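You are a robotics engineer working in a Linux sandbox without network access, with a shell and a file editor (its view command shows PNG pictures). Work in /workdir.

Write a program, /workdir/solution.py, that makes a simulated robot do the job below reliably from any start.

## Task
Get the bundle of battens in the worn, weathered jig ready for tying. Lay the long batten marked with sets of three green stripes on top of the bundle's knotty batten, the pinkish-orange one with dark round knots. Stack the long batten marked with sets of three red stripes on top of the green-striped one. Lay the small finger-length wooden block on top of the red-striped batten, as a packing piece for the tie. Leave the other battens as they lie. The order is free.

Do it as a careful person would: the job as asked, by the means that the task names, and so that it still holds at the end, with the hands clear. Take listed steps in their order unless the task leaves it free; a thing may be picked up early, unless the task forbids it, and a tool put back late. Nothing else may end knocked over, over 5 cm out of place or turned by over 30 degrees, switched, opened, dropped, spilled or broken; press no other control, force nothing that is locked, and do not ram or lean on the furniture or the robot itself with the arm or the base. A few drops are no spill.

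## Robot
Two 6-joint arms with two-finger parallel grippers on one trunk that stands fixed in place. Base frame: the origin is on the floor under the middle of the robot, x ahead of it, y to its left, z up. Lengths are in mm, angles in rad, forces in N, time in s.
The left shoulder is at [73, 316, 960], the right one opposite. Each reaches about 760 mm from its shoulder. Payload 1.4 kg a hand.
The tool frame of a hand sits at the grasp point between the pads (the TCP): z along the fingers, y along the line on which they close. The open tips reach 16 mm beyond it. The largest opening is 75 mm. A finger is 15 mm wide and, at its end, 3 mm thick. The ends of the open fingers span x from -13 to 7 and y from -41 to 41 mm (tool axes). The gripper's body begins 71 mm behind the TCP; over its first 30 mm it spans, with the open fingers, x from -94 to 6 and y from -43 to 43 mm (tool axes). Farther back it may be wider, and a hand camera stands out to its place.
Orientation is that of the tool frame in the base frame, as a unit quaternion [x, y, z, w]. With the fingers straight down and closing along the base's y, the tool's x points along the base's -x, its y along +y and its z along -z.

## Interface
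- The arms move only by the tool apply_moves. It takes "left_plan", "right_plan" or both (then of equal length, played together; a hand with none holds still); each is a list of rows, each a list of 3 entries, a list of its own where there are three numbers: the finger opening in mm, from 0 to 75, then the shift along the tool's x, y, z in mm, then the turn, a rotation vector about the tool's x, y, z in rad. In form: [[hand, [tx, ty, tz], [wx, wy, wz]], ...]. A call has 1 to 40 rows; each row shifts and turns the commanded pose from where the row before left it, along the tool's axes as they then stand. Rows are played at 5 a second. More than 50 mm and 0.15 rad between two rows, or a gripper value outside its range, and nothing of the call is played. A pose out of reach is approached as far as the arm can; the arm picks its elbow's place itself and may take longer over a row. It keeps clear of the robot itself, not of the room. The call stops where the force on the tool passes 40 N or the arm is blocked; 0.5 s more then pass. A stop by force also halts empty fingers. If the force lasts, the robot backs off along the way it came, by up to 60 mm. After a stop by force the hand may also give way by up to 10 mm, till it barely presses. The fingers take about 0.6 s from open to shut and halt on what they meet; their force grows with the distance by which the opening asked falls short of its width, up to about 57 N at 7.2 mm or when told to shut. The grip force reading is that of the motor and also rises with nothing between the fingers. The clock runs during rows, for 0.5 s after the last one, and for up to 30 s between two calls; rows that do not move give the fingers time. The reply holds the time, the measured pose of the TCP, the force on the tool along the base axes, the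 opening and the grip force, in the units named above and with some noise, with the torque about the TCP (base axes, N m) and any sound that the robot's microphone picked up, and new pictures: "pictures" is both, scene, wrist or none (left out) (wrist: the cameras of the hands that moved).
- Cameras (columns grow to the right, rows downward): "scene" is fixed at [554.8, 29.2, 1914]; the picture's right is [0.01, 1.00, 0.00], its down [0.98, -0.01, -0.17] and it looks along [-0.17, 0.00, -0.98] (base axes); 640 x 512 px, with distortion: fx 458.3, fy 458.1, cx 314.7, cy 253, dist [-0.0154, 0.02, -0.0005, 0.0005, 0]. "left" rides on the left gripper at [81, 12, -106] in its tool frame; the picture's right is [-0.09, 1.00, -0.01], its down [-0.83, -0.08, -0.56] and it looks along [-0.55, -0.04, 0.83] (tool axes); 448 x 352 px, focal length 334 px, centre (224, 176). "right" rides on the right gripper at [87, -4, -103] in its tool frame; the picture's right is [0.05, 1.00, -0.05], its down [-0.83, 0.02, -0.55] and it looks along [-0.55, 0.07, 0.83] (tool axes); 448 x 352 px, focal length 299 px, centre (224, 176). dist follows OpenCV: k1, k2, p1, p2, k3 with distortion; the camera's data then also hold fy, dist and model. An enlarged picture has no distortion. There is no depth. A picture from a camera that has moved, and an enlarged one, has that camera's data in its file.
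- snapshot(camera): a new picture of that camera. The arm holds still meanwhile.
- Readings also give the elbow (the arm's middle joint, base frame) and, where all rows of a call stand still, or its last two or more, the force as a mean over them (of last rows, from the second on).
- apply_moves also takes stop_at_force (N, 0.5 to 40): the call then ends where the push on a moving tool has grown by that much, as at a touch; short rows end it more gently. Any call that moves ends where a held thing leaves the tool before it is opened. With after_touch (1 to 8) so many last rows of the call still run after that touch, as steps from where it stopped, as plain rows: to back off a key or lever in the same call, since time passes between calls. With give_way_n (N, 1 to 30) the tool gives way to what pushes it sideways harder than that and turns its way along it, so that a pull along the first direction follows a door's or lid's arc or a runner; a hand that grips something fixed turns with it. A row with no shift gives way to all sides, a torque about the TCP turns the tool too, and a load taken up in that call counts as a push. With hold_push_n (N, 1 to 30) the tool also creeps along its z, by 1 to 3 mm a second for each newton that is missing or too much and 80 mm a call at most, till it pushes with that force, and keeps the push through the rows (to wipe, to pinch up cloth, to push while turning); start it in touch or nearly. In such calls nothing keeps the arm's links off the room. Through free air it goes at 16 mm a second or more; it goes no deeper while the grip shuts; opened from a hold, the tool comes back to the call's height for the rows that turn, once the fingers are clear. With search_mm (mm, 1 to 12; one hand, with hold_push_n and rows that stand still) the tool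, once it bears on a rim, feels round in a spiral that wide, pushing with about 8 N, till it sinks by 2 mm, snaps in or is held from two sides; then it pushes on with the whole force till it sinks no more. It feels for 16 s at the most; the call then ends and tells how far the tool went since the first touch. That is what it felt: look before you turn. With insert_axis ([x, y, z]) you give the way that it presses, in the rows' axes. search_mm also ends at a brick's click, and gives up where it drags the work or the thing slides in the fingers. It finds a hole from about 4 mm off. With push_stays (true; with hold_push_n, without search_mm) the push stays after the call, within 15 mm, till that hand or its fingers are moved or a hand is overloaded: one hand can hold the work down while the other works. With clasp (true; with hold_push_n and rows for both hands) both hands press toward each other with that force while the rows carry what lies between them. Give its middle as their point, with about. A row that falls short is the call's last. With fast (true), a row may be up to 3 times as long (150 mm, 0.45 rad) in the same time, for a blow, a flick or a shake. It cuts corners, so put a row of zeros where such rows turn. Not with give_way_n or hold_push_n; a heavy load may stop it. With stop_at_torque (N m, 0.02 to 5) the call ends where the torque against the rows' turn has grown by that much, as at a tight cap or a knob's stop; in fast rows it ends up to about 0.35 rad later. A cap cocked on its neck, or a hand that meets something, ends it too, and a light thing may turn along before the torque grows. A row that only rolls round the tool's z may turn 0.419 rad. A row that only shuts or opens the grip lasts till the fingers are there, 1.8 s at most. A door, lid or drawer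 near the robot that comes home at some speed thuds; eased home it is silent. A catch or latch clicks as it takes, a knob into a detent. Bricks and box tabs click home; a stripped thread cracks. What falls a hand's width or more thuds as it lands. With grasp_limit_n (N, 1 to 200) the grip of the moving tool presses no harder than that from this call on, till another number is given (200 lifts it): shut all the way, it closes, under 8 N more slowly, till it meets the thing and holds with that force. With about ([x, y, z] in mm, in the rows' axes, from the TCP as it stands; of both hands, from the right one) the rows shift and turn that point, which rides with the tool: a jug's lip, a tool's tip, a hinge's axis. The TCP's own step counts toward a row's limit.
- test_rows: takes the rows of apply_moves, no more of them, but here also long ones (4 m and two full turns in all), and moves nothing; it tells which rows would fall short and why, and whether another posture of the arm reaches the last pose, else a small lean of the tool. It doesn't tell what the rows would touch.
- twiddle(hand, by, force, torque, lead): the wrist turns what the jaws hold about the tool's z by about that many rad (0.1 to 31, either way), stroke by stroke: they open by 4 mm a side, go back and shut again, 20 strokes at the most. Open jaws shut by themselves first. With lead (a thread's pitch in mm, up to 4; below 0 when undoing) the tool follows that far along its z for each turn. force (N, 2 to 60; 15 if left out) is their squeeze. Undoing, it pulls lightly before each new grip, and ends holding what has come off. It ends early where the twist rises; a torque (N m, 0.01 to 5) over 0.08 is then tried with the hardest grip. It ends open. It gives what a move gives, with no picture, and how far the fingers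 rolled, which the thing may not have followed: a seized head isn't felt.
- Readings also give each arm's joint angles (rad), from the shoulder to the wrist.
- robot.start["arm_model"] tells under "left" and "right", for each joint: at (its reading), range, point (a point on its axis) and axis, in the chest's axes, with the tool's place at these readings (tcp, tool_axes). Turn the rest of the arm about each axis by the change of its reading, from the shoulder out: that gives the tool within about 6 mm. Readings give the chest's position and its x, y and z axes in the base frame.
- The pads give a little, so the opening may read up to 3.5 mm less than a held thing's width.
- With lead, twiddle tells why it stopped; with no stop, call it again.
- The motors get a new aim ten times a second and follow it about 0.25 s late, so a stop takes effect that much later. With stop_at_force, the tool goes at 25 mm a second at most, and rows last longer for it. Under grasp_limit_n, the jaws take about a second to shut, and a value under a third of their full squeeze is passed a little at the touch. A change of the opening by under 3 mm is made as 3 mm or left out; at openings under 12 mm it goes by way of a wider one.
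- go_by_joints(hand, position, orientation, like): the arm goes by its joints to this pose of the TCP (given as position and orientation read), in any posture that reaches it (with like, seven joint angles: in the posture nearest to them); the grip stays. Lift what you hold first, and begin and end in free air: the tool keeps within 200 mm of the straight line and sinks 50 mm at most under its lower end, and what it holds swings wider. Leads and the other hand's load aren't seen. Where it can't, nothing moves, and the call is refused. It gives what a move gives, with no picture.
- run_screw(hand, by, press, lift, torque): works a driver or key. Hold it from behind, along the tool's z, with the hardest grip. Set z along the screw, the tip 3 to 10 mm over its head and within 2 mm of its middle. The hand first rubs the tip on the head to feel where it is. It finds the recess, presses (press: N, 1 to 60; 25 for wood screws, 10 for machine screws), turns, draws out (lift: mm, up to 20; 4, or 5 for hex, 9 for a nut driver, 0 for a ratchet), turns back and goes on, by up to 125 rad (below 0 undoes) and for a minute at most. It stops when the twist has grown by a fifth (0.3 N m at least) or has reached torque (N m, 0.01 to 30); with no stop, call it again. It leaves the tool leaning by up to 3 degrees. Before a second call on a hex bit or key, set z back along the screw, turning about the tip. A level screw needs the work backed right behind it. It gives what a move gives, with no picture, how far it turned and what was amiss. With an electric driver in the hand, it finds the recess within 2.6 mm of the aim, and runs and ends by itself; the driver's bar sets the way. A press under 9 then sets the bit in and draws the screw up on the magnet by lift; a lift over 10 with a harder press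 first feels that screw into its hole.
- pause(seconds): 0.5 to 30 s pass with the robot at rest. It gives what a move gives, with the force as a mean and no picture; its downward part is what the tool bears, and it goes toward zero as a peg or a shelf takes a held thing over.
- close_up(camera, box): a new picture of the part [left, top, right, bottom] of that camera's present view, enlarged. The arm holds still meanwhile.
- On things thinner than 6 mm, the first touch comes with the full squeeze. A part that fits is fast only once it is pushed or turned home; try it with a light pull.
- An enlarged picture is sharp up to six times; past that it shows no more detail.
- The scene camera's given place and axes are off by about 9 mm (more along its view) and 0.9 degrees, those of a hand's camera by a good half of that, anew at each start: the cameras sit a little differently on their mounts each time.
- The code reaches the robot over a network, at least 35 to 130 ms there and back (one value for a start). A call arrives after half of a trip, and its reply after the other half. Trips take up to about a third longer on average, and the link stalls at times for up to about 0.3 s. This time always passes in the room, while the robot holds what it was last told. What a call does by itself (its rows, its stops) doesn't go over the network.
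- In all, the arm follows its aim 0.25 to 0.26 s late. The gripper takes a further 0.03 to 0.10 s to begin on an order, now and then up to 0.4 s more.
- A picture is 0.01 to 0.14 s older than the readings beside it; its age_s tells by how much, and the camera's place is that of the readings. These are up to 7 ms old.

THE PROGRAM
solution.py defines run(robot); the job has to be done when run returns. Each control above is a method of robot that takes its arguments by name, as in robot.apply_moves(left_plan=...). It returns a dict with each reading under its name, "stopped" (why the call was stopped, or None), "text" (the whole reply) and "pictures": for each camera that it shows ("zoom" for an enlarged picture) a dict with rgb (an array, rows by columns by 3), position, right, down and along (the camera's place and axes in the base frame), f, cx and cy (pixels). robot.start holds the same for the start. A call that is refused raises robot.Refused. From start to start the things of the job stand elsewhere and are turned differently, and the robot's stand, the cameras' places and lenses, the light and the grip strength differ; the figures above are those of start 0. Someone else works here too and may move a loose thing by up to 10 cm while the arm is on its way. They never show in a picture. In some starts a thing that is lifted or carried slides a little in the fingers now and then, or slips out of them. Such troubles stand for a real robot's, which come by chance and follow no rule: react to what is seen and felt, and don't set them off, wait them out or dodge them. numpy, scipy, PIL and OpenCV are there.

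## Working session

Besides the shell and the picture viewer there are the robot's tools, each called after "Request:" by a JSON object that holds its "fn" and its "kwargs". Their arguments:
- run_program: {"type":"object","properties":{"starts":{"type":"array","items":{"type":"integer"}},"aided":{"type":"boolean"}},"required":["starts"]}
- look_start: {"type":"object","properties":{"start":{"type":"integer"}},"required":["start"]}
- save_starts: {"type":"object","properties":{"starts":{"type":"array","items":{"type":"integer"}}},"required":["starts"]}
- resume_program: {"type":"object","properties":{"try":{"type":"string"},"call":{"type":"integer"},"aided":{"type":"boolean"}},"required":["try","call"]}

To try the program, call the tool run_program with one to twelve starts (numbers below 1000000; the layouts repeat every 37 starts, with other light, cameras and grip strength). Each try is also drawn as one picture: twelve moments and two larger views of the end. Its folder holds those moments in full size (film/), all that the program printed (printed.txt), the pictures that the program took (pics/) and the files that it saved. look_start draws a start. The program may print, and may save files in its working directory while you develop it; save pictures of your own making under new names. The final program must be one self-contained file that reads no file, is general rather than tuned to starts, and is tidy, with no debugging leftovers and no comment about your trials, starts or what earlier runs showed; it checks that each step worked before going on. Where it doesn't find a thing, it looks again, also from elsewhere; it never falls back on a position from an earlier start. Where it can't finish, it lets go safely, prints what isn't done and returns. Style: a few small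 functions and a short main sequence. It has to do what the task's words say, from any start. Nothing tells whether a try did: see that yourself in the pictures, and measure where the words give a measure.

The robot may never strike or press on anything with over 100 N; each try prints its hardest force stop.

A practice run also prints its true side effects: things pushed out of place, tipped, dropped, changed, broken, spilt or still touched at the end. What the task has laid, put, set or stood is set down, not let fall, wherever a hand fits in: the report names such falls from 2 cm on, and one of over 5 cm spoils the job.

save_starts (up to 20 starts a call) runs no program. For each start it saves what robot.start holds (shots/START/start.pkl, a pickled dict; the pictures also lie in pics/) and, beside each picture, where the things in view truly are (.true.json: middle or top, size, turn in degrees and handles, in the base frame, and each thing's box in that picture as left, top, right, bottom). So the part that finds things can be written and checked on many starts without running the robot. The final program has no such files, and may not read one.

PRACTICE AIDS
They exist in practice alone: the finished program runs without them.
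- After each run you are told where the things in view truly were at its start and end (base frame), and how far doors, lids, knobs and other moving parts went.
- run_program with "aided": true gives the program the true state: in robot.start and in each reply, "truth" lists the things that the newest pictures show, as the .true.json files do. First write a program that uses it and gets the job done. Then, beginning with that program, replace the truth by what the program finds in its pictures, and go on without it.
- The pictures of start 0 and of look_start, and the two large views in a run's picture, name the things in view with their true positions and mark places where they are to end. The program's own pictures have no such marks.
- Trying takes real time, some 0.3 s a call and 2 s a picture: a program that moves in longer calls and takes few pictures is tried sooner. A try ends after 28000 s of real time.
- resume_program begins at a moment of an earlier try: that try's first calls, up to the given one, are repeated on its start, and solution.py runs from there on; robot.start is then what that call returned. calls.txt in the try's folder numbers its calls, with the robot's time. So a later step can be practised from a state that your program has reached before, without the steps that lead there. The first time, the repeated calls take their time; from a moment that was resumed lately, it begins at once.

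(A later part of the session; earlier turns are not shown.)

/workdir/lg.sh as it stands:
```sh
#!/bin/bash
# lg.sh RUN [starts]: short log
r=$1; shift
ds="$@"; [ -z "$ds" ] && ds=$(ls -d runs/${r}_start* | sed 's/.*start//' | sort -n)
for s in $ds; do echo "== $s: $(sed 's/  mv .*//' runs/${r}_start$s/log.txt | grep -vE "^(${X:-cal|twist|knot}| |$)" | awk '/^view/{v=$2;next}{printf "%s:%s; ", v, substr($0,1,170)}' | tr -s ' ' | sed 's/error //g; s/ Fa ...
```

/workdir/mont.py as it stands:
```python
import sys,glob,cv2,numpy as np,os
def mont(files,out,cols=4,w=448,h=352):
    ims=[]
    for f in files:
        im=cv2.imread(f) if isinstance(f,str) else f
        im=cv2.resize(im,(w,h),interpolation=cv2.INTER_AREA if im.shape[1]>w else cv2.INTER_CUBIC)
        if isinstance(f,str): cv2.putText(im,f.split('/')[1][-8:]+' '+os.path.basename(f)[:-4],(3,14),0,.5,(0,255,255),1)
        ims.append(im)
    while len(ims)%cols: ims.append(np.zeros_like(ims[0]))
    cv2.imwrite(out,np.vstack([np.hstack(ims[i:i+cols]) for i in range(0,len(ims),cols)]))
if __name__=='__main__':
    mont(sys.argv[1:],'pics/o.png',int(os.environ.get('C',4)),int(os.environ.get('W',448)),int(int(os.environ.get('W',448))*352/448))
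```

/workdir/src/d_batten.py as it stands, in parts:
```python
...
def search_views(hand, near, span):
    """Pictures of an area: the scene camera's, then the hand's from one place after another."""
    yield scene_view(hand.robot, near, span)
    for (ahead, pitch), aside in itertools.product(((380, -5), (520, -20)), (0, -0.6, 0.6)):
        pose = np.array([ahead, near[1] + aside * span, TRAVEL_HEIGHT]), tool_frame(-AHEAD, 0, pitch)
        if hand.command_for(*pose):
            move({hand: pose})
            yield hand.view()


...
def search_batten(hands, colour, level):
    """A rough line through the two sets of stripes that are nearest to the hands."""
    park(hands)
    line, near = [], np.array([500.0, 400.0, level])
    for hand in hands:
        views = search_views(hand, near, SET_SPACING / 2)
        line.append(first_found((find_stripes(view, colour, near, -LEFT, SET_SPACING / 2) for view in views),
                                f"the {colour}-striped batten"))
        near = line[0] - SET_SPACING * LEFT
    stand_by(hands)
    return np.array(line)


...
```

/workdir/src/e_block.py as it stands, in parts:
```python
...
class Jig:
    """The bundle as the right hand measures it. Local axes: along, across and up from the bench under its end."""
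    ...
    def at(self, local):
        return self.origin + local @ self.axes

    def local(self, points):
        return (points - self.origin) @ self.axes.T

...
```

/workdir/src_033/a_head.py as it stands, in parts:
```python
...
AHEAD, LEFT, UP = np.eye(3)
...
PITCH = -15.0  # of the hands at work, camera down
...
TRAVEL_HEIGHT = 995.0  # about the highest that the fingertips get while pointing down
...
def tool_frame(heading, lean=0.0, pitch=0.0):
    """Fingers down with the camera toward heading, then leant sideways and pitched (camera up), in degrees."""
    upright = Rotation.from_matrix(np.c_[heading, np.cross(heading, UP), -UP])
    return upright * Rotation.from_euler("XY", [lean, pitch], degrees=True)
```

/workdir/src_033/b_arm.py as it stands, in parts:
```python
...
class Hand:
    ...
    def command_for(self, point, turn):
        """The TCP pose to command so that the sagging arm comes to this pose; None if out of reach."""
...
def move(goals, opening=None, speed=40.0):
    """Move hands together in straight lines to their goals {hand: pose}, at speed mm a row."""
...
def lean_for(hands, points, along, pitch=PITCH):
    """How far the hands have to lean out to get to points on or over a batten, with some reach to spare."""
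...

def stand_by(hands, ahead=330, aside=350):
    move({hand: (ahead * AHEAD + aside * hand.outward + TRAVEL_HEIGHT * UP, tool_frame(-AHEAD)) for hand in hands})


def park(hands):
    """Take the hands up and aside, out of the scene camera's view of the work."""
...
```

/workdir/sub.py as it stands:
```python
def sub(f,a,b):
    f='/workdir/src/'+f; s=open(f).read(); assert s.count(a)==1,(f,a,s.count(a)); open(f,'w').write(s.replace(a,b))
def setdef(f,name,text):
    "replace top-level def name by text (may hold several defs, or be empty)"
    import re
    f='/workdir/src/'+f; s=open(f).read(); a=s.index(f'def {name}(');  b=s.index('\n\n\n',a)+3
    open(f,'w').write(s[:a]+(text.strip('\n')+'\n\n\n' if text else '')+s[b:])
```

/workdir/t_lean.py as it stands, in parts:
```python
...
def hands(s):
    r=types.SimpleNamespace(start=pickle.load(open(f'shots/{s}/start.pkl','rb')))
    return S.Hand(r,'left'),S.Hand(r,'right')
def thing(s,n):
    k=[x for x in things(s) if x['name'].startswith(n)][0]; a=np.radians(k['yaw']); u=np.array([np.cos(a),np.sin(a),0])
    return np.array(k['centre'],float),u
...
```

```bash
cd /workdir && cat t_lean.py | head -30; ls shots | sort -n | tr '\n' ' '; cat > tm2.py <<'EOF'
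import numpy as np,solution as S,io,contextlib
from t_lean import thing,hands
def marg(h,p,t):
    k=-1
    while k<20:
        h.offsets[:]=0; h.offsets[4]=-np.radians(k+1)
        if not h.command_for(p,t): break
        k+=1
    return k
H=hands(0)
for a,p in ((380,-5),(380,-15),(520,-20),(520,-30),(500,-25)):
    print(a,p,[marg(H[1],np.array([a,y,995.]),S.tool_frame(-S.AHEAD,0,p)) for y in (30,-120,-300,-480,-600)])
def lf(*a):
    try: return S.lean_for(*a)
    except S.Failed: return 99
for s in list(range(37))+[40,42,103,71]:
    try: b,bu=thing(s,'short'); k,ku=thing(s,'knot'); r,ru=thing(s,'red'); g,gu=thing(s,'green')
    except Exception as e: print(s,'n/a'); continue
    H=hands(s); h=H[1]
    for x in H: x.offsets[4]=np.radians(-5)
    top=k+11*S.UP; line=np.array([top-13*ku,top+512*ku])
    try: jig=S.Jig(h,line)
    except TypeError: print(s,'no aloft'); continue
    gl=np.array([g,g+525*gu])+11*S.UP
    print(s,jig.local(jig.aloft[0]).round(),'cal',[lf(H,gl+100*(S.UP+np.tan(np.radians(30-p))*ku),ku,p) for p in (15,-15)],'seat',lf([h],[line[1]+124*S.UP+80*ku],ku),[lf([h],[jig.at([-145,0,177])],ku,p) for p in (-40,-15,15)],'red',lf(H,[r,r+525*ru],ru),lf(H,np.array([r,r+525*ru])+91*S.UP+80*ru,ru))
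EOF
python tm2.py
```

```text
import pickle,types,numpy as np,solution as S
from lay import things
def hands(s):
    r=types.SimpleNamespace(start=pickle.load(open(f'shots/{s}/start.pkl','rb')))
    return S.Hand(r,'left'),S.Hand(r,'right')
def thing(s,n):
    k=[x for x in things(s) if x['name'].startswith(n)][0]; a=np.radians(k['yaw']); u=np.array([np.cos(a),np.sin(a),0])
    return np.array(k['centre'],float),u
def lean(H,pts,u):
    out=[]
    for h,p in zip(H,pts):
        out.append(next((l for l in range(0,60,2) if h.command_for(p+8*np.cross(S.UP,u)+8*S.UP,S.tool_frame(u,l,-15))),99))
    return out
if __name__=='__main__':
  for s in range(37):
    H=hands(s); k,u=thing(s,'knot'); r,ur=thing(s,'red'); v=np.cross(S.UP,u)
    L=lambda p,u:lean(H,[p,p+525*u],u)
    print(s,'red',L(r,ur),'stage',L(k+128*v-22*S.UP,u),'stack',L(k+70*S.UP,u),end=' | ' if s%2==0 else '\n')
0 1 2 3 4 5 6 7 8 9 10 11 12 13 14 15 16 17 18 19 20 21 22 23 24 25 26 27 28 29 30 31 32 33 34 35 36 37 38 40 42 43 46 51 52 53 55 56 57 58 59 60 61 62 63 64 65 66 67 69 70 71 72 73 74 75 76 77 78 79 80 81 82 83 84 85 86 87 88 89 90 91 92 93 94 95 96 97 98 99 100 101 102 103 104 105 106 107 108 109 110 111 112 113 114 115 116 117 118 119 120 121 122 123 124 125 126 127 128 129 130 131 132 133 134 135 136 137 138 139 140 141 142 143 144 145 146 150 151 153 165 174 181 182 187 188 202 218 219 225 255 262 285 292 299 380 -5 [-1, 1, 6, 1, -1]
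380 -15 [-1, 14, 18, 14, 1]
520 -20 [-1, -1, 13, -1, -1]
520 -30 [-1, 20, 20, 20, -1]
500 -25 [-1, 18, 20, 18, -1]
0 [112.  20. 180.] cal [24, 16] seat 4 [0, 0, 12] red 10 18
1 [109.  20. 180.] cal [22, 10] seat 4 [0, 0, 12] red 2 8
2 [111.  20. 180.] cal [26, 14] seat 6 [0, 0, 14] red 10 16
3 [111.  20. 180.] cal [20, 14] seat 6 [0, 0, 8] red 6 14
4 [111.  20. 180.] cal [24, 12] seat 4 [0, 0, 14] red 4 10
5 [110.  20. 180.] cal [24, 14] seat 6 [0, 0, 12] red 4 12
6 [112.  20. 180.] cal [18, 14] seat 2 [0, 0, 8] red 6 14
7 [109.  20. 180.] cal [34, 14] seat 8 [0, 4, 22] red 14 16
8 [112.  20. 180.] cal [30, 18] seat 6 [0, 0, 20] red 14 20
9 [110.  20. 180.] cal [26, 10] seat 4 [0, 0, 16] red 2 8
10 [109.  20. 180.] cal [32, 16] seat 8 [0, 4, 18] red 16 20
11 [111.  20. 180.] cal [26, 12] seat 4 [0, 0, 16] red 18 24
12 [112.  20. 180.] cal [22, 14] seat 4 [0, 0, 12] red 6 14
13 [110.  20. 180.] cal [20, 10] seat 4 [0, 0, 8] red 6 10
14 [110.  20. 180.] cal [30, 12] seat 6 [0, 0, 20] red 24 24
15 [112.  20. 180.] cal [28, 14] seat 4 [0, 0, 18] red 14 20
16 [109.  20. 180.] cal [24, 10] seat 4 [0, 0, 14] red 12 16
17 [111.  20. 180.] cal [30, 12] seat 4 [0, 0, 20] red 6 12
18 [110.  20. 180.] cal [30, 16] seat 8 [0, 2, 18] red 22 24
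19 [108.  20. 180.] cal [28, 14] seat 6 [0, 0, 16] red 10 14
20 [109.  20. 180.] cal [30, 14] seat 6 [0, 0, 18] red 12 14
21 [109.  20. 180.] cal [36, 18] seat 10 [0, 4, 22] red 40 40
22 [111.  20. 180.] cal [28, 18] seat 8 [0, 2, 16] red 14 22
23 [110.  20. 180.] cal [26, 8] seat 2 [0, 0, 16] red 2 6
24 [111.  20. 180.] cal [22, 10] seat 2 [0, 0, 12] red 0 8
25 [112.  20. 180.] cal [16, 10] seat 0 [0, 0, 6] red 0 8
26 [108.  20. 180.] cal [28, 18] seat 10 [0, 2, 14] red 16 20
27 [110.  20. 180.] cal [26, 10] seat 4 [0, 0, 16] red 2 6
28 [109.  20. 180.] cal [26, 16] seat 8 [0, 0, 14] red 22 26
29 [111.  20. 180.] cal [20, 14] seat 6 [0, 0, 10] red 2 12
30 [110.  20. 180.] cal [22, 10] seat 4 [0, 0, 12] red 2 8
31 [109.  20. 180.] cal [30, 16] seat 10 [0, 4, 18] red 36 36
32 [109.  20. 180.] cal [30, 12] seat 6 [0, 0, 20] red 8 12
33 [110.  20. 180.] cal [26, 14] seat 8 [0, 0, 14] red 22 26
34 [110.  20. 180.] cal [30, 16] seat 8 [0, 2, 18] red 20 24
35 [112.  20. 180.] cal [24, 16] seat 4 [0, 0, 14] red 30 32
36 [110.  20. 180.] cal [32, 14] seat 6 [0, 0, 20] red 12 14
40 [112.   0. 180.] cal [32, 26] seat 12 [0, 8, 18] red 26 32
42 [110.  20. 180.] cal [28, 16] seat 8 [0, 2, 16] red 14 18
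103 [111.  20. 180.] cal [24, 16] seat 6 [0, 0, 12] red 10 18
71 [110.  20. 180.] cal [24, 12] seat 6 [0, 0, 14] red 10 16
```

```bash
cd /workdir && cat > ed.py <<'EOF'
from sub import *
setdef('b_arm.py','stand_by','''
def stand_by(hands, ahead=330, aside=350):
    turn = tool_frame(-AHEAD, 0, PITCH)
    move({hand: (ahead * AHEAD + aside * hand.outward + TRAVEL_HEIGHT * UP, turn) for hand in hands})
''')
sub('d_batten.py','((380, -5), (520, -20))','((380, -15), (500, -28))')
EOF
python ed.py && ./build.sh
```

```text
901 solution.py
```

Request:
{"fn": "run_program", "kwargs": {"starts": [56,62,64,65,66,67,69,107,73]}}

```text
start 56: the program ran to its end; ended at 247 s after 185 calls; force stops 0; side effects: none; picture: runs/035_start56/film.png
truly, at the start (base frame, mm): green-marked batten middle [429.0, 463.0, 892.0], turned -83.0 degrees; knotty batten middle [363.0, 442.0, 870.0], turned -84.0 degrees; red-marked batten middle [490.0, 461.0, 848.0], turned -83.0 degrees; short batten end middle [471.0, -318.0, 788.0], turned -3.0 degrees; wooden batten middle [395.0, 449.0, 870.0], turned -84.0 degrees; wooden batten middle [362.0, 446.0, 848.0], turned -84.0 degrees; wooden batten middle [426.0, 464.0, 870.0], turned -84.0 degrees; wooden batten middle [395.0, 446.0, 848.0], turned -84.0 degrees; wooden batten middle [428.0, 446.0, 848.0], turned -84.0 degrees
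truly, at the end (base frame, mm): green-marked batten middle [363.0, 453.0, 892.0], turned -84.0 degrees; knotty batten middle [363.0, 442.0, 870.0], turned -84.0 degrees; red-marked batten middle [362.0, 453.0, 914.0], turned -84.0 degrees; short batten end middle [412.0, -69.0, 936.0], turned 96.0 degrees; wooden batten middle [362.0, 446.0, 848.0], turned -84.0 degrees; wooden batten middle [395.0, 449.0, 870.0], turned -84.0 degrees; wooden batten middle [395.0, 446.0, 848.0], turned -84.0 degrees; wooden batten middle [426.0, 464.0, 870.0], turned -84.0 degrees; wooden batten middle [428.0, 446.0, 848.0], turned -84.0 degrees

start 62: the program ran to its end; ended at 219 s after 162 calls; force stops 0; side effects: none; picture: runs/035_start62/film.png
truly, at the start (base frame, mm): green-marked batten middle [490.0, 360.0, 875.0], turned -96.0 degrees; knotty batten middle [420.0, 354.0, 853.0], turned -96.0 degrees; red-marked batten middle [549.0, 346.0, 831.0], turned -96.0 degrees; short batten end middle [332.0, -556.0, 771.0], turned 29.0 degrees; wooden batten middle [421.0, 358.0, 831.0], turned -96.0 degrees; wooden batten middle [453.0, 354.0, 853.0], turned -96.0 degrees; wooden batten middle [487.0, 362.0, 853.0], turned -96.0 degrees; wooden batten middle [485.0, 343.0, 831.0], turned -96.0 degrees
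truly, at the end (base frame, mm): green-marked batten middle [421.0, 367.0, 875.0], turned -96.0 degrees; knotty batten middle [420.0, 354.0, 853.0], turned -96.0 degrees; red-marked batten middle [420.0, 365.0, 897.0], turned -96.0 degrees; short batten end middle [364.0, -155.0, 919.0], turned -96.0 degrees; wooden batten middle [421.0, 358.0, 831.0], turned -96.0 degrees; wooden batten middle [453.0, 354.0, 853.0], turned -96.0 degrees; wooden batten middle [453.0, 351.0, 831.0], turned -96.0 degrees; wooden batten middle [487.0, 362.0, 853.0], turned -96.0 degrees; wooden batten middle [485.0, 343.0, 831.0], turned -96.0 degrees

start 64: the program ran to its end; ended at 225 s after 170 calls; force stops 0; side effects: none; picture: runs/035_start64/film.png
truly, at the start (base frame, mm): green-marked batten middle [488.0, 441.0, 887.0], turned -91.0 degrees; knotty batten middle [419.0, 429.0, 865.0], turned -91.0 degrees; red-marked batten middle [537.0, 456.0, 843.0], turned -91.0 degrees; short batten end middle [489.0, -494.0, 783.0], turned -14.0 degrees; wooden batten middle [419.0, 433.0, 843.0], turned -91.0 degrees; wooden batten middle [452.0, 432.0, 865.0], turned -91.0 degrees; wooden batten middle [452.0, 429.0, 843.0], turned -91.0 degrees; wooden batten middle [485.0, 443.0, 865.0], turned -91.0 degrees; wooden batten middle [485.0, 424.0, 843.0], turned -91.0 degrees
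truly, at the end (base frame, mm): green-marked batten middle [419.0, 441.0, 887.0], turned -91.0 degrees; knotty batten middle [419.0, 429.0, 865.0], turned -91.0 degrees; red-marked batten middle [420.0, 439.0, 909.0], turned -91.0 degrees; short batten end middle [404.0, -83.0, 931.0], turned 88.0 degrees; wooden batten middle [452.0, 432.0, 865.0], turned -91.0 degrees; wooden batten middle [452.0, 429.0, 843.0], turned -91.0 degrees; wooden batten middle [484.0, 443.0, 865.0], turned -91.0 degrees; wooden batten middle [484.0, 424.0, 843.0], turned -91.0 degrees

start 65: the program ran to its end; ended at 252 s after 186 calls; force stops 0; side effects: none; picture: runs/035_start65/film.png
truly, at the start (base frame, mm): green-marked batten middle [487.0, 426.0, 893.0], turned -85.0 degrees; knotty batten middle [420.0, 407.0, 871.0], turned -86.0 degrees; red-marked batten middle [625.0, 359.0, 849.0], turned -87.0 degrees; short batten end middle [641.0, -288.0, 789.0], turned 179.0 degrees; wooden batten middle [420.0, 411.0, 849.0], turned -86.0 degrees; wooden batten middle [452.0, 414.0, 871.0], turned -86.0 degrees; wooden batten middle [453.0, 410.0, 849.0], turned -86.0 degrees; wooden batten middle [484.0, 428.0, 871.0], turned -86.0 degrees; wooden batten middle [486.0, 409.0, 849.0], turned -86.0 degrees
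truly, at the end (base frame, mm): green-marked batten middle [419.0, 421.0, 893.0], turned -86.0 degrees; knotty batten middle [420.0, 408.0, 871.0], turned -86.0 degrees; red-marked batten middle [422.0, 422.0, 915.0], turned -86.0 degrees; short batten end middle [456.0, -96.0, 937.0], turned -88.0 degrees; wooden batten middle [420.0, 411.0, 849.0], turned -86.0 degrees; wooden batten middle [452.0, 414.0, 871.0], turned -86.0 degrees; wooden batten middle [453.0, 410.0, 849.0], turned -86.0 degrees; wooden batten middle [484.0, 428.0, 871.0], turned -86.0 degrees; wooden batten middle [486.0, 409.0, 849.0], turned -86.0 degrees

start 66: the program ran to its end; ended at 290 s after 209 calls; force stops 0; side effects: none; picture: runs/035_start66/film.png
truly, at the start (base frame, mm): green-marked batten middle [503.0, 357.0, 890.0], turned -92.0 degrees; knotty batten middle [434.0, 347.0, 868.0], turned -93.0 degrees; red-marked batten middle [563.0, 346.0, 846.0], turned -92.0 degrees; short batten end middle [504.0, -332.0, 786.0], turned -129.0 degrees; wooden batten middle [434.0, 351.0, 846.0], turned -93.0 degrees; wooden batten middle [467.0, 349.0, 868.0], turned -93.0 degrees; wooden batten middle [500.0, 359.0, 868.0], turned -93.0 degrees; wooden batten middle [500.0, 340.0, 846.0], turned -93.0 degrees
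truly, at the end (base frame, mm): green-marked batten middle [432.0, 361.0, 890.0], turned -93.0 degrees; knotty batten middle [434.0, 347.0, 868.0], turned -93.0 degrees; red-marked batten middle [433.0, 358.0, 912.0], turned -93.0 degrees; short batten end middle [406.0, -163.0, 934.0], turned -93.0 degrees; wooden batten middle [434.0, 351.0, 846.0], turned -93.0 degrees; wooden batten middle [467.0, 349.0, 868.0], turned -93.0 degrees; wooden batten middle [467.0, 346.0, 846.0], turned -93.0 degrees; wooden batten middle [499.0, 359.0, 868.0], turned -93.0 degrees; wooden batten middle [500.0, 340.0, 846.0], turned -93.0 degrees

start 67: the program ran to its end; ended at 216 s after 167 calls; force stops 0; side effects: none; picture: runs/035_start67/film.png
truly, at the start (base frame, mm): green-marked batten middle [484.0, 408.0, 882.0], turned -90.0 degrees; knotty batten middle [415.0, 395.0, 860.0], turned -90.0 degrees; red-marked batten middle [544.0, 399.0, 838.0], turned -90.0 degrees; short batten end middle [421.0, -376.0, 778.0], turned -154.0 degrees; wooden batten middle [415.0, 399.0, 838.0], turned -90.0 degrees; wooden batten middle [448.0, 398.0, 860.0], turned -90.0 degrees; wooden batten middle [448.0, 395.0, 838.0], turned -90.0 degrees; wooden batten middle [481.0, 409.0, 860.0], turned -90.0 degrees; wooden batten middle [481.0, 391.0, 838.0], turned -90.0 degrees
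truly, at the end (base frame, mm): green-marked batten middle [415.0, 408.0, 882.0], turned -90.0 degrees; knotty batten middle [415.0, 395.0, 860.0], turned -90.0 degrees; red-marked batten middle [413.0, 408.0, 904.0], turned -90.0 degrees; short batten end middle [408.0, -112.0, 926.0], turned -91.0 degrees; wooden batten middle [415.0, 399.0, 838.0], turned -90.0 degrees; wooden batten middle [448.0, 398.0, 860.0], turned -90.0 degrees; wooden batten middle [448.0, 395.0, 838.0], turned -90.0 degrees; wooden batten middle [481.0, 409.0, 860.0], turned -90.0 degrees; wooden batten middle [481.0, 391.0, 838.0], turned -90.0 degrees

start 69: the program ran to its end; ended at 256 s after 187 calls; force stops 0; side effects: none; picture: runs/035_start69/film.png
truly, at the start (base frame, mm): green-marked batten middle [418.0, 493.0, 894.0], turned -84.0 degrees; knotty batten middle [352.0, 473.0, 872.0], turned -85.0 degrees; red-marked batten middle [479.0, 491.0, 850.0], turned -84.0 degrees; short batten end middle [494.0, -320.0, 790.0], turned -60.0 degrees; wooden batten middle [351.0, 477.0, 850.0], turned -85.0 degrees; wooden batten middle [384.0, 480.0, 872.0], turned -85.0 degrees; wooden batten middle [384.0, 477.0, 850.0], turned -85.0 degrees; wooden batten middle [415.0, 494.0, 872.0], turned -85.0 degrees; wooden batten middle [417.0, 476.0, 850.0], turned -85.0 degrees
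truly, at the end (base frame, mm): green-marked batten middle [351.0, 489.0, 894.0], turned -85.0 degrees; knotty batten middle [352.0, 473.0, 872.0], turned -85.0 degrees; red-marked batten middle [349.0, 487.0, 916.0], turned -84.0 degrees; short batten end middle [397.0, -32.0, 938.0], turned 95.0 degrees; wooden batten middle [351.0, 477.0, 850.0], turned -85.0 degrees; wooden batten middle [384.0, 480.0, 872.0], turned -85.0 degrees; wooden batten middle [384.0, 477.0, 850.0], turned -85.0 degrees; wooden batten middle [415.0, 494.0, 872.0], turned -85.0 degrees; wooden batten middle [417.0, 476.0, 850.0], turned -85.0 degrees

start 107: the program ran to its end; ended at 248 s after 184 calls; force stops 0; side effects: none; picture: runs/035_start107/film.png
truly, at the start (base frame, mm): green-marked batten middle [507.0, 407.0, 886.0], turned -89.0 degrees; knotty batten middle [439.0, 393.0, 864.0], turned -89.0 degrees; red-marked batten middle [608.0, 403.0, 842.0], turned -87.0 degrees; short batten end middle [491.0, -417.0, 782.0], turned 121.0 degrees; wooden batten middle [439.0, 397.0, 842.0], turned -89.0 degrees; wooden batten middle [472.0, 397.0, 864.0], turned -89.0 degrees; wooden batten middle [472.0, 393.0, 842.0], turned -89.0 degrees; wooden batten middle [505.0, 409.0, 864.0], turned -89.0 degrees; wooden batten middle [505.0, 390.0, 842.0], turned -89.0 degrees
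truly, at the end (base frame, mm): green-marked batten middle [439.0, 405.0, 886.0], turned -89.0 degrees; knotty batten middle [439.0, 393.0, 864.0], turned -89.0 degrees; red-marked batten middle [437.0, 404.0, 908.0], turned -89.0 degrees; short batten end middle [441.0, -120.0, 930.0], turned -90.0 degrees; wooden batten middle [439.0, 397.0, 842.0], turned -89.0 degrees; wooden batten middle [472.0, 397.0, 864.0], turned -89.0 degrees; wooden batten middle [472.0, 393.0, 842.0], turned -89.0 degrees; wooden batten middle [505.0, 409.0, 864.0], turned -89.0 degrees; wooden batten middle [505.0, 390.0, 842.0], turned -89.0 degrees

start 73: the program ran to its end; ended at 257 s after 178 calls; force stops 0; side effects: none; picture: runs/035_start73/film.png
truly, at the start (base frame, mm): green-marked batten middle [490.0, 465.0, 880.0], turned -88.0 degrees; knotty batten middle [421.0, 450.0, 858.0], turned -89.0 degrees; red-marked batten middle [550.0, 458.0, 836.0], turned -88.0 degrees; short batten end middle [413.0, -242.0, 776.0], turned 48.0 degrees; wooden batten middle [421.0, 454.0, 836.0], turned -89.0 degrees; wooden batten middle [454.0, 455.0, 858.0], turned -89.0 degrees; wooden batten middle [454.0, 451.0, 836.0], turned -89.0 degrees; wooden batten middle [487.0, 467.0, 858.0], turned -89.0 degrees
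truly, at the end (base frame, mm): green-marked batten middle [422.0, 467.0, 880.0], turned -89.0 degrees; knotty batten middle [421.0, 450.0, 858.0], turned -89.0 degrees; red-marked batten middle [421.0, 463.0, 902.0], turned -89.0 degrees; short batten end middle [434.0, -42.0, 924.0], turned 89.0 degrees; wooden batten middle [421.0, 454.0, 836.0], turned -89.0 degrees; wooden batten middle [454.0, 455.0, 858.0], turned -89.0 degrees; wooden batten middle [454.0, 451.0, 836.0], turned -89.0 degrees; wooden batten middle [487.0, 467.0, 858.0], turned -89.0 degrees; wooden batten middle [487.0, 448.0, 836.0], turned -89.0 degrees
```

```bash
cd /workdir && X='cal|knot|gaps|twist|gap|way75 \[ ?-?0\.|way58|relook' N=900 ./lg.sh 035; ls shots/0 shots/0/pics start0/pics; python -c "
import json
d=json.load(open('shots/0/pics/000_scene.true.json'))
print(type(d), list(d) if isinstance(d,dict) else len(d))
s=json.dumps(d); print(len(s)); print(s[:1200]); print('goal' in s)
"
```

```text
== 56: 37:green [65.4 73.4] [-0.5 0.3]; 39:green [-0.6 -2. ] [0.8 0.8]; 45:red [127.4 132.6] [-68.3 -64.6]; 47:red [-3.3 -4. ] [-1.3 -1.3]; 49:red [-0.2 -1. ] [-1.2 -1.1]; 50:seat [-0.8 2. -0.1]; 52:block [113.5 22.3] 79.0 82; 
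== 62: 37:green [65.9 72.5] [ 0. -0.3]; 39:green [-2.5 -1.5] [0.5 0.3]; 45:red [129.9 133.3] [-66.5 -66.4]; 47:red [ 0. -0.1] [-0.6 -0.7]; 48:seat [-0.4 1.4 -0.7]; 50:block [257.6 21.3] 125.0 81; 
== 64: 37:green [66.3 81.5] [0.5 1. ]; 39:green [-1.5 -1. ] [0.7 0.2]; 45:red [116.9 140.8] [-66.3 -65. ]; 47:red [ 0.5 -1.5] [-0.6 -0.3]; 48:seat [-0.9 1.3 -0.7]; 50:block [272.8 114.2] 81.0 44; 51:block [271.4 96.3] 76.0 78; 
== 65: 37:green [65.4 71.7] [-0.1 -0.5]; 39:green [-2. -1.4] [0.1 0.5]; 45:red [201.7 190.7] [-65.3 -67.7]; 47:red [142.8 141.2] [-64.8 -65.7]; 49:red [2.5 0.4] [-0. -0.6]; 50:seat [-1.6 2.2 -0.8]; 52:block [ 46.2 171.9] 87.0 79; 
== 66: 37:green [68.5 71.8] [ 0.1 -0. ]; 39:green [-2. -2.5] [0.1 0.6]; 45:red [130.5 134.3] [-65.5 -66.8]; 45:lay_batten: a hand is held up; 51:red [130.9 134. ] [-65.5 -66.6]; 53:red [0.5 0.5] [-0.1 -0.7]; 54:seat [-0.9 2. -0.5]; 56:block [ 13.7 105.2] 143.0 78; 56:way75 [ 96. -75.] 0.0 18 25 [ 17. 101. 8.] hlp [149. 0. 42.] low 31.0; 56:pinched 31.2; 58:seat [-0. -0.2 -0.1]; 59:block [105.3 30.4] 149.0 81; 
== 67: 37:green [66.4 71.6] [0.1 0. ]; 39:green [-2. -2.] [0.1 0.3]; 45:red [129.2 133.5] [-66.4 -66.6]; 47:red [-2. -1.] [-0.5 -0.5]; 48:seat [-1. 2.1 -0.7]; 50:block [113. 7.] 117.0 78; 
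== 69: 37:green [66.1 71.4] [-0.3 1.1]; 39:green [-0.5 0. ] [-0.1 0.1]; 45:red [127.9 139.3] [-65.6 -63.7]; 47:red [ 4. -0.] [-0.6 -0.4]; 49:red [-2. -1.] [-0.3 -0.4]; 50:seat [-1.7 2.3 -1. ]; 52:block [145.4 79.2] 24.0 80; 53:block [146.3 78. ] 25.0 79; 
== 73: 37:green [65.5 82.1] [0.6 0.4]; 39:green [-1.5 1.3] [ 0.5 -2.3]; 45:red [127.6 146.2] [-66.1 -62.6]; 47:red [-1. 1.9] [-0.1 -0.7]; 48:seat [-1.1 1.5 -0.6]; 51:block; 54:block [ 47.3 -18. ] 138.0 67; 
== 107: 37:green [65. 71.4] [-0.3 0. ]; 39:green [-2.5 -1.9] [0.7 0.7]; 45:red [168.6 185. ] [-67.4 -68.2]; 47:red [141.7 137.9] [-65.7 -67. ]; 49:red [-1.5 -1. ] [-0.2 -0.4]; 50:seat [-1.6 2.2 -1.1]; 52:block [153.3 35.3] 31.0 80; 
shots/0:
pics
start.pkl

shots/0/pics:
000_left.json
000_left.png
000_left.true.json
000_right.json
000_right.png
000_right.true.json
000_scene.json
000_scene.png
000_scene.true.json

start0/pics:
000_left.json
000_left.png
000_right.json
000_right.png
000_scene.json
000_scene.png
<class 'dict'> ['time_s', 'things']
1604
{"time_s": 0.0, "things": [{"name": "green-marked batten", "centre": [553.0, 357.0, 887.0], "size": [1300.0, 32.0, 22.0], "yaw": -96.0, "tilt": 0, "foot_top_z": [876.0, 898.0], "box": [178, 295, 641, 358]}, {"name": "knotty batten", "centre": [484.0, 351.0, 865.0], "size": [1314.0, 32.0, 22.0], "yaw": -97.0, "tilt": 0, "foot_top_z": [854.0, 876.0], "box": [178, 263, 641, 330]}, {"name": "red-marked batten", "centre": [612.0, 342.0, 843.0], "size": [1300.0, 32.0, 22.0], "yaw": -96.0, "tilt": 0, "foot_top_z": [832.0, 854.0], "box": [176, 322, 641, 385]}, {"name": "short batten end", "centre": [561.0, -351.0, 783.0], "size": [84.0, 32.0, 22.0], "yaw": 26.0, "tilt": 0, "foot_top_z": [772.0, 794.0], "box": [153, 321, 179, 354]}, {"name": "wooden batten", "centre": [484.0, 355.0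, 843.0], "size": [1302.0, 32.0, 22.0], "yaw": -97.0, "tilt": 0, "foot_top_z": [832.0, 854.0], "box": [184, 277, 641, 330]}, {"name": "wooden batten", "centre": [517.0, 351.0, 865.0], "size": [1313.0, 32.0, 22.0], "yaw": -97.0, "tilt": 0, "foot_top_z": [854.0, 876.0], "box": [177, 277, 641, 343]}, {"name": "wooden batten", "centre": [516.0, 348.0, 843.0], "size": [1306.0, 32.0, 22.0], "yaw": -97.0, "tilt": 0, "foo
False
```

View /workdir/runs/035_start67/film.png

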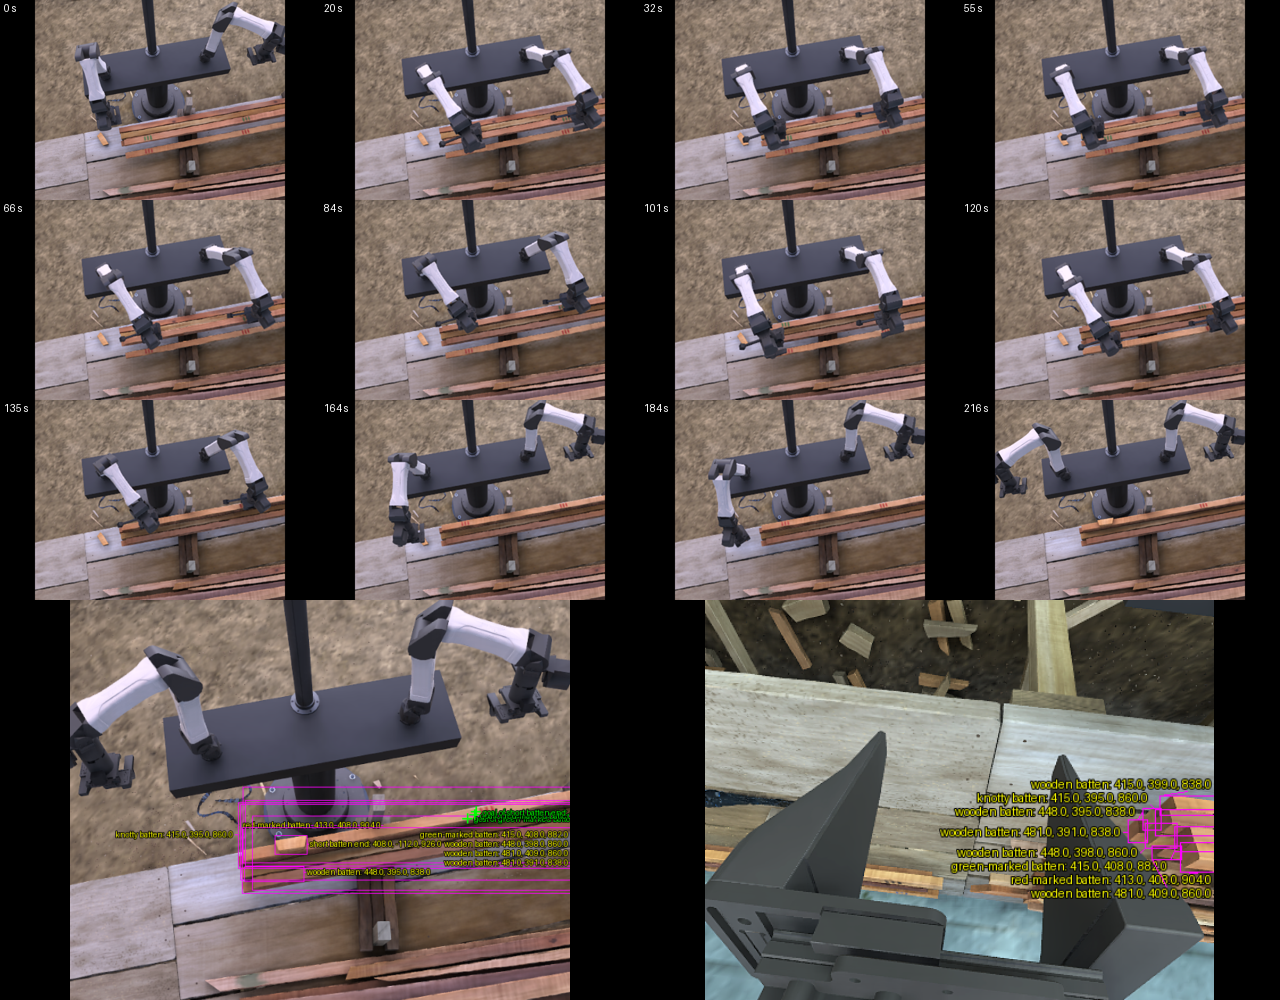

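```bash
cd /workdir && grep -h -E "^[a-z_]+: " runs/0[2-3]*/log.txt | cut -c1-110 | sort | uniq -c | sort -rn | head -20; grep -h '^knotty' runs/03[45]*/log.txt | awk 'NR%2==0' | tr -d '[]' | awk '{printf "%.1f ", $4-$7}'; echo; cat > tm3.py <<'EOF'
import numpy as np,solution as S
from t_lean import thing,hands
def lf(*a):
    try: return S.lean_for(*a)
    except S.Failed: return 99
for s in [0,2,7,10,11,14,19,21,25,29,31,36,40,42,103,71]:
    k,ku=thing(s,'knot'); H=hands(s); st=k+55*S.UP+512*ku
    o=[]
    for d in (100,140):
        p=st-d*ku+29*S.UP
        o+=[d,p[:2].round(),'R',[lf(H[1:],[p],ku,q) for q in (-28,-15,0,15)],'L',[lf(H[:1],[p],ku,q) for q in (15,25,30)]]
    print(s,*o,'mid',[lf(H[:1],[st-525*ku+29*S.UP],ku,q) for q in (15,25,30)])
EOF
python tm3.py
```

```text
     16 lay_block: the block was not found
     14 lay_block: a hand is held up
     12 survey: the green-striped batten was not found
      8 lay_batten: a place is out of reach
      8 lay_batten: a hand is held up
      7 lay_block: a way to the block was not found
      6 park: a place is out of reach
      6 lay_block: a place to look from was not found
      2 lay_batten: the right hand does not see the red stripes
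      1 heard: thud, thud  mv reach<carry_block<lay_block | r [ 473. -152.  957.] e[-3.1  0.6 -9. ] r[-0.4  0.9  0.1] 
-5.0 -2.0 0.6 1.9 -2.5 -2.0 -0.7 -0.7 1.2 2.0 -5.3 -9.2 -4.0 -3.0 0.3 -4.5 -12.6 
0 100 [434. -58.] R [0, 0, 8, 24] L [42, 30, 26] 140 [439. -18.] R [0, 2, 16, 34] L [0, 0, 0] mid [8, 12, 16]
2 100 [457. -26.] R [0, 2, 14, 28] L [44, 34, 30] 140 [458.  14.] R [0, 8, 20, 38] L [0, 0, 0] mid [6, 10, 14]
7 100 [445.  54.] R [2, 12, 26, 42] L [36, 0, 0] 140 [442.  94.] R [8, 20, 34, 58] L [0, 0, 0] mid [6, 14, 18]
10 100 [453.  22.] R [0, 8, 20, 34] L [50, 40, 36] 140 [450.  62.] R [4, 14, 28, 46] L [36, 0, 0] mid [4, 8, 12]
11 100 [414.  -2.] R [0, 0, 14, 30] L [48, 36, 30] 140 [415.  38.] R [0, 6, 22, 42] L [0, 0, 0] mid [6, 12, 14]
14 100 [436.  34.] R [0, 6, 20, 38] L [34, 0, 0] 140 [436.  74.] R [2, 14, 30, 54] L [0, 0, 0] mid [6, 14, 18]
19 100 [406.  32.] R [0, 4, 16, 30] L [99, 50, 46] 140 [402.  72.] R [0, 10, 22, 40] L [52, 38, 30] mid [0, 6, 10]
21 100 [471.  32.] R [4, 14, 26, 42] L [34, 0, 0] 140 [470.  72.] R [10, 20, 34, 54] L [0, 0, 0] mid [8, 14, 18]
25 100 [377. -56.] R [0, 0, 0, 16] L [58, 48, 44] 140 [381. -16.] R [0, 0, 6, 26] L [48, 34, 28] mid [0, 4, 6]
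29 100 [412. -64.] R [0, 0, 6, 20] L [58, 50, 46] 140 [415. -24.] R [0, 0, 10, 26] L [50, 40, 36] mid [2, 6, 8]
31 100 [440.  24.] R [0, 8, 18, 32] L [54, 44, 40] 140 [436.  63.] R [4, 14, 26, 44] L [44, 26, 14] mid [2, 8, 12]
36 100 [428.  38.] R [0, 8, 22, 40] L [40, 18, 0] 140 [427.  78.] R [2, 16, 32, 54] L [0, 0, 0] mid [8, 14, 18]
40 100 [525. -72.] R [6, 12, 20, 32] L [40, 30, 26] 140 [528. -32.] R [8, 16, 26, 40] L [14, 8, 6] mid [14, 18, 20]
42 100 [471. -33.] R [0, 6, 16, 28] L [46, 36, 34] 140 [472.   7.] R [0, 10, 22, 38] L [32, 0, 0] mid [6, 10, 14]
103 100 [462. -66.] R [0, 0, 10, 22] L [50, 42, 38] 140 [465. -26.] R [0, 4, 16, 30] L [40, 26, 20] mid [6, 8, 10]
71 100 [403.  -9.] R [0, 0, 10, 26] L [58, 50, 46] 140 [402.  31.] R [0, 4, 18, 36] L [50, 36, 30] mid [2, 6, 10]
```

```bash
cd /workdir && cat t2.py; python t2.py 035_67:46,47,48,53
```

```text
import pickle,sys,cv2
from mont import mont
ims=[]
for a in sys.argv[1:]:
    r,ks=a.split(':'); V=pickle.load(open(f'runs/{r.replace("_","_start")}/views.pkl','rb'))
    for k in ks.split(','):
        im=V[int(k)]['rgb'][...,::-1].copy(); cv2.putText(im,f'{r}:{k}',(3,14),0,.5,(0,255,255),1); ims.append(im)
mont(ims,'pics/o.png',min(4,len(ims)))
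```

View /workdir/pics/o.png

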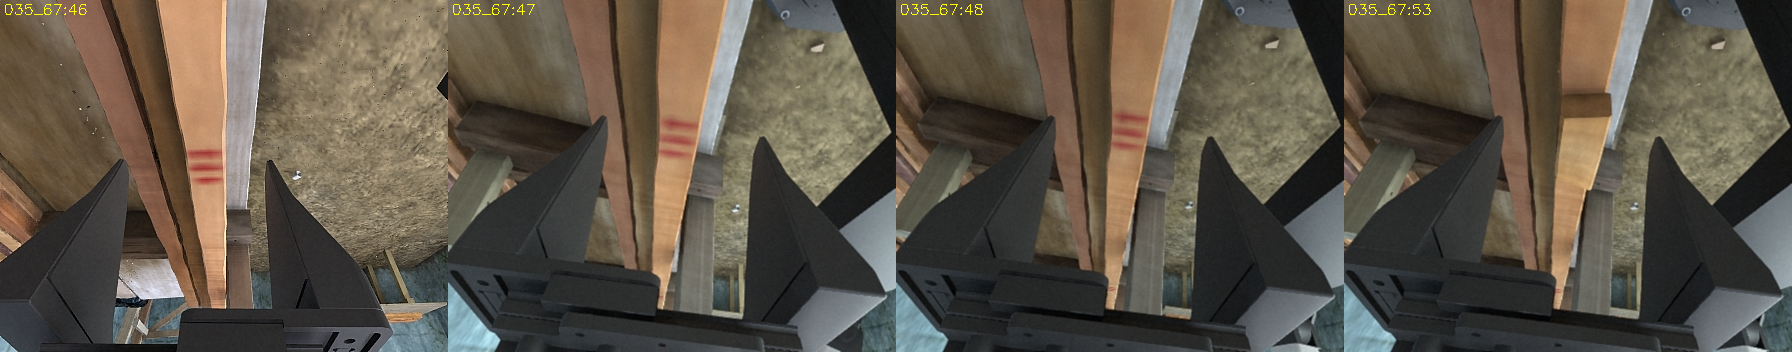

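```bash
cd /workdir && grep -il -E "slip|left the|no longer" runs/*/log.txt runs/*/printed.txt runs/*/calls.txt | head; cat > tm3.py <<'EOF'
import numpy as np,solution as S
from t_lean import thing,hands
def lf(H,P,along,pitch):
    for lean in sorted(range(-58,60,2),key=abs):
        turn=S.tool_frame(along,lean,pitch)
        if all(h.command_for(p+sp,turn) for sp in (8*S.AHEAD+8*S.UP,turn.apply(20*S.UP)) for h,p in zip(H,P)): return lean
    return 99
for s in [0,2,7,10,11,14,19,20,21,25,29,31,32,36,40,42,103,71]:
    k,ku=thing(s,'knot'); H=hands(s); st=k+55*S.UP+512*ku
    o=[]
    p=st-st[1]/ku[1]*ku+10*S.UP
    o+=[p[:2].round(),'R',[lf(H[1:],[p],ku,q) for q in (-40,-28,-15,0,15)],'L',[lf(H[:1],[p],-ku,q) for q in (-25,-15,-5)]]
    m=st-525*ku
    for off in (-6,0,6):
        H[0].offsets[6]=np.radians(off)
        o+=['mid',[lf(H[:1],[m+10*S.UP],-ku,q) for q in (-25,-15,-5)],lf(H[:1],[m+50*S.UP-50*ku],-ku,-15)]
    print(s,*o)
EOF
python tm3.py
```

```text
runs/012_start27/log.txt
runs/017_start21/log.txt
0 [441.   0.] R [0, 0, 0, 16, 36] L [0, -2, -8] mid [-6, -2, 0] -12 mid [-6, -2, 0] -12 mid [99, -2, 0] 99
2 [458.   0.] R [0, 0, 4, 16, 32] L [0, -4, -10] mid [-4, 0, 0] -10 mid [-4, 0, 0] -10 mid [99, 0, 0] 99
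7 [447.   0.] R [0, 0, 2, 12, 26] L [0, -2, -10] mid [-6, 0, 0] 99 mid [99, 0, 0] 99 mid [99, 99, 0] 99
10 [454.   0.] R [0, 0, 4, 14, 26] L [0, -4, -12] mid [-2, 0, 0] -8 mid [-2, 0, 0] 99 mid [99, 0, 0] 99
11 [414.   0.] R [0, 0, 0, 10, 28] L [0, 0, -6] mid [-6, 0, 0] -10 mid [99, 0, 0] 99 mid [99, 99, 0] 99
14 [436.   0.] R [0, 0, 0, 12, 26] L [0, 0, -8] mid [-6, 0, 0] 99 mid [99, 0, 0] 99 mid [99, 99, 0] 99
19 [409.   0.] R [0, 0, 0, 8, 20] L [0, 0, -6] mid [0, 0, 0] -6 mid [99, 0, 0] 99 mid [99, 99, 0] 99
20 [432.   0.] R [0, 0, 0, 10, 24] L [0, 0, -8] mid [-2, 0, 0] -8 mid [99, 0, 0] 99 mid [99, 99, 0] 99
21 [473.   0.] R [0, 0, 6, 16, 30] L [0, -6, -14] mid [-8, -2, 0] -12 mid [99, -2, 0] 99 mid [99, 99, 0] 99
25 [383.   0.] R [0, 0, 0, 4, 26] L [0, 0, 0] mid [0, 0, 0] -4 mid [0, 0, 0] -4 mid [99, 0, 0] 99
29 [416.   0.] R [0, 0, 0, 12, 30] L [0, 0, -6] mid [-2, 0, 0] -8 mid [-2, 0, 0] -8 mid [-2, 0, 0] 99
31 [442.   0.] R [0, 0, 4, 12, 24] L [0, -2, -12] mid [-2, 0, 0] -8 mid [-2, 0, 0] 99 mid [99, 0, 0] 99
32 [393.   0.] R [0, 0, 0, 6, 20] L [0, 0, -2] mid [99, 0, 0] 99 mid [99, 99, 0] 99 mid [99, 99, 99] 99
36 [429.   0.] R [0, 0, 0, 12, 26] L [0, 0, -8] mid [-6, 0, 0] 99 mid [99, 0, 0] 99 mid [99, 99, 0] 99
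40 [529.   0.] R [2, 10, 18, 30, 48] L [-12, -18, -24] mid [-12, -8, -8] -16 mid [-12, -8, -8] -16 mid [-12, -8, -8] -16
42 [471.   0.] R [0, 0, 6, 18, 34] L [0, -6, -14] mid [-6, -2, 0] -10 mid [-6, -2, 0] -10 mid [99, -2, 0] 99
103 [466.   0.] R [0, 0, 6, 18, 34] L [0, -6, -12] mid [-4, 0, 0] -8 mid [-4, 0, 0] -8 mid [-4, 0, 0] -8
71 [403.   0.] R [0, 0, 0, 10, 24] L [0, 0, -6] mid [-2, 0, 0] -8 mid [-2, 0, 0] 99 mid [99, 0, 0] 99
```

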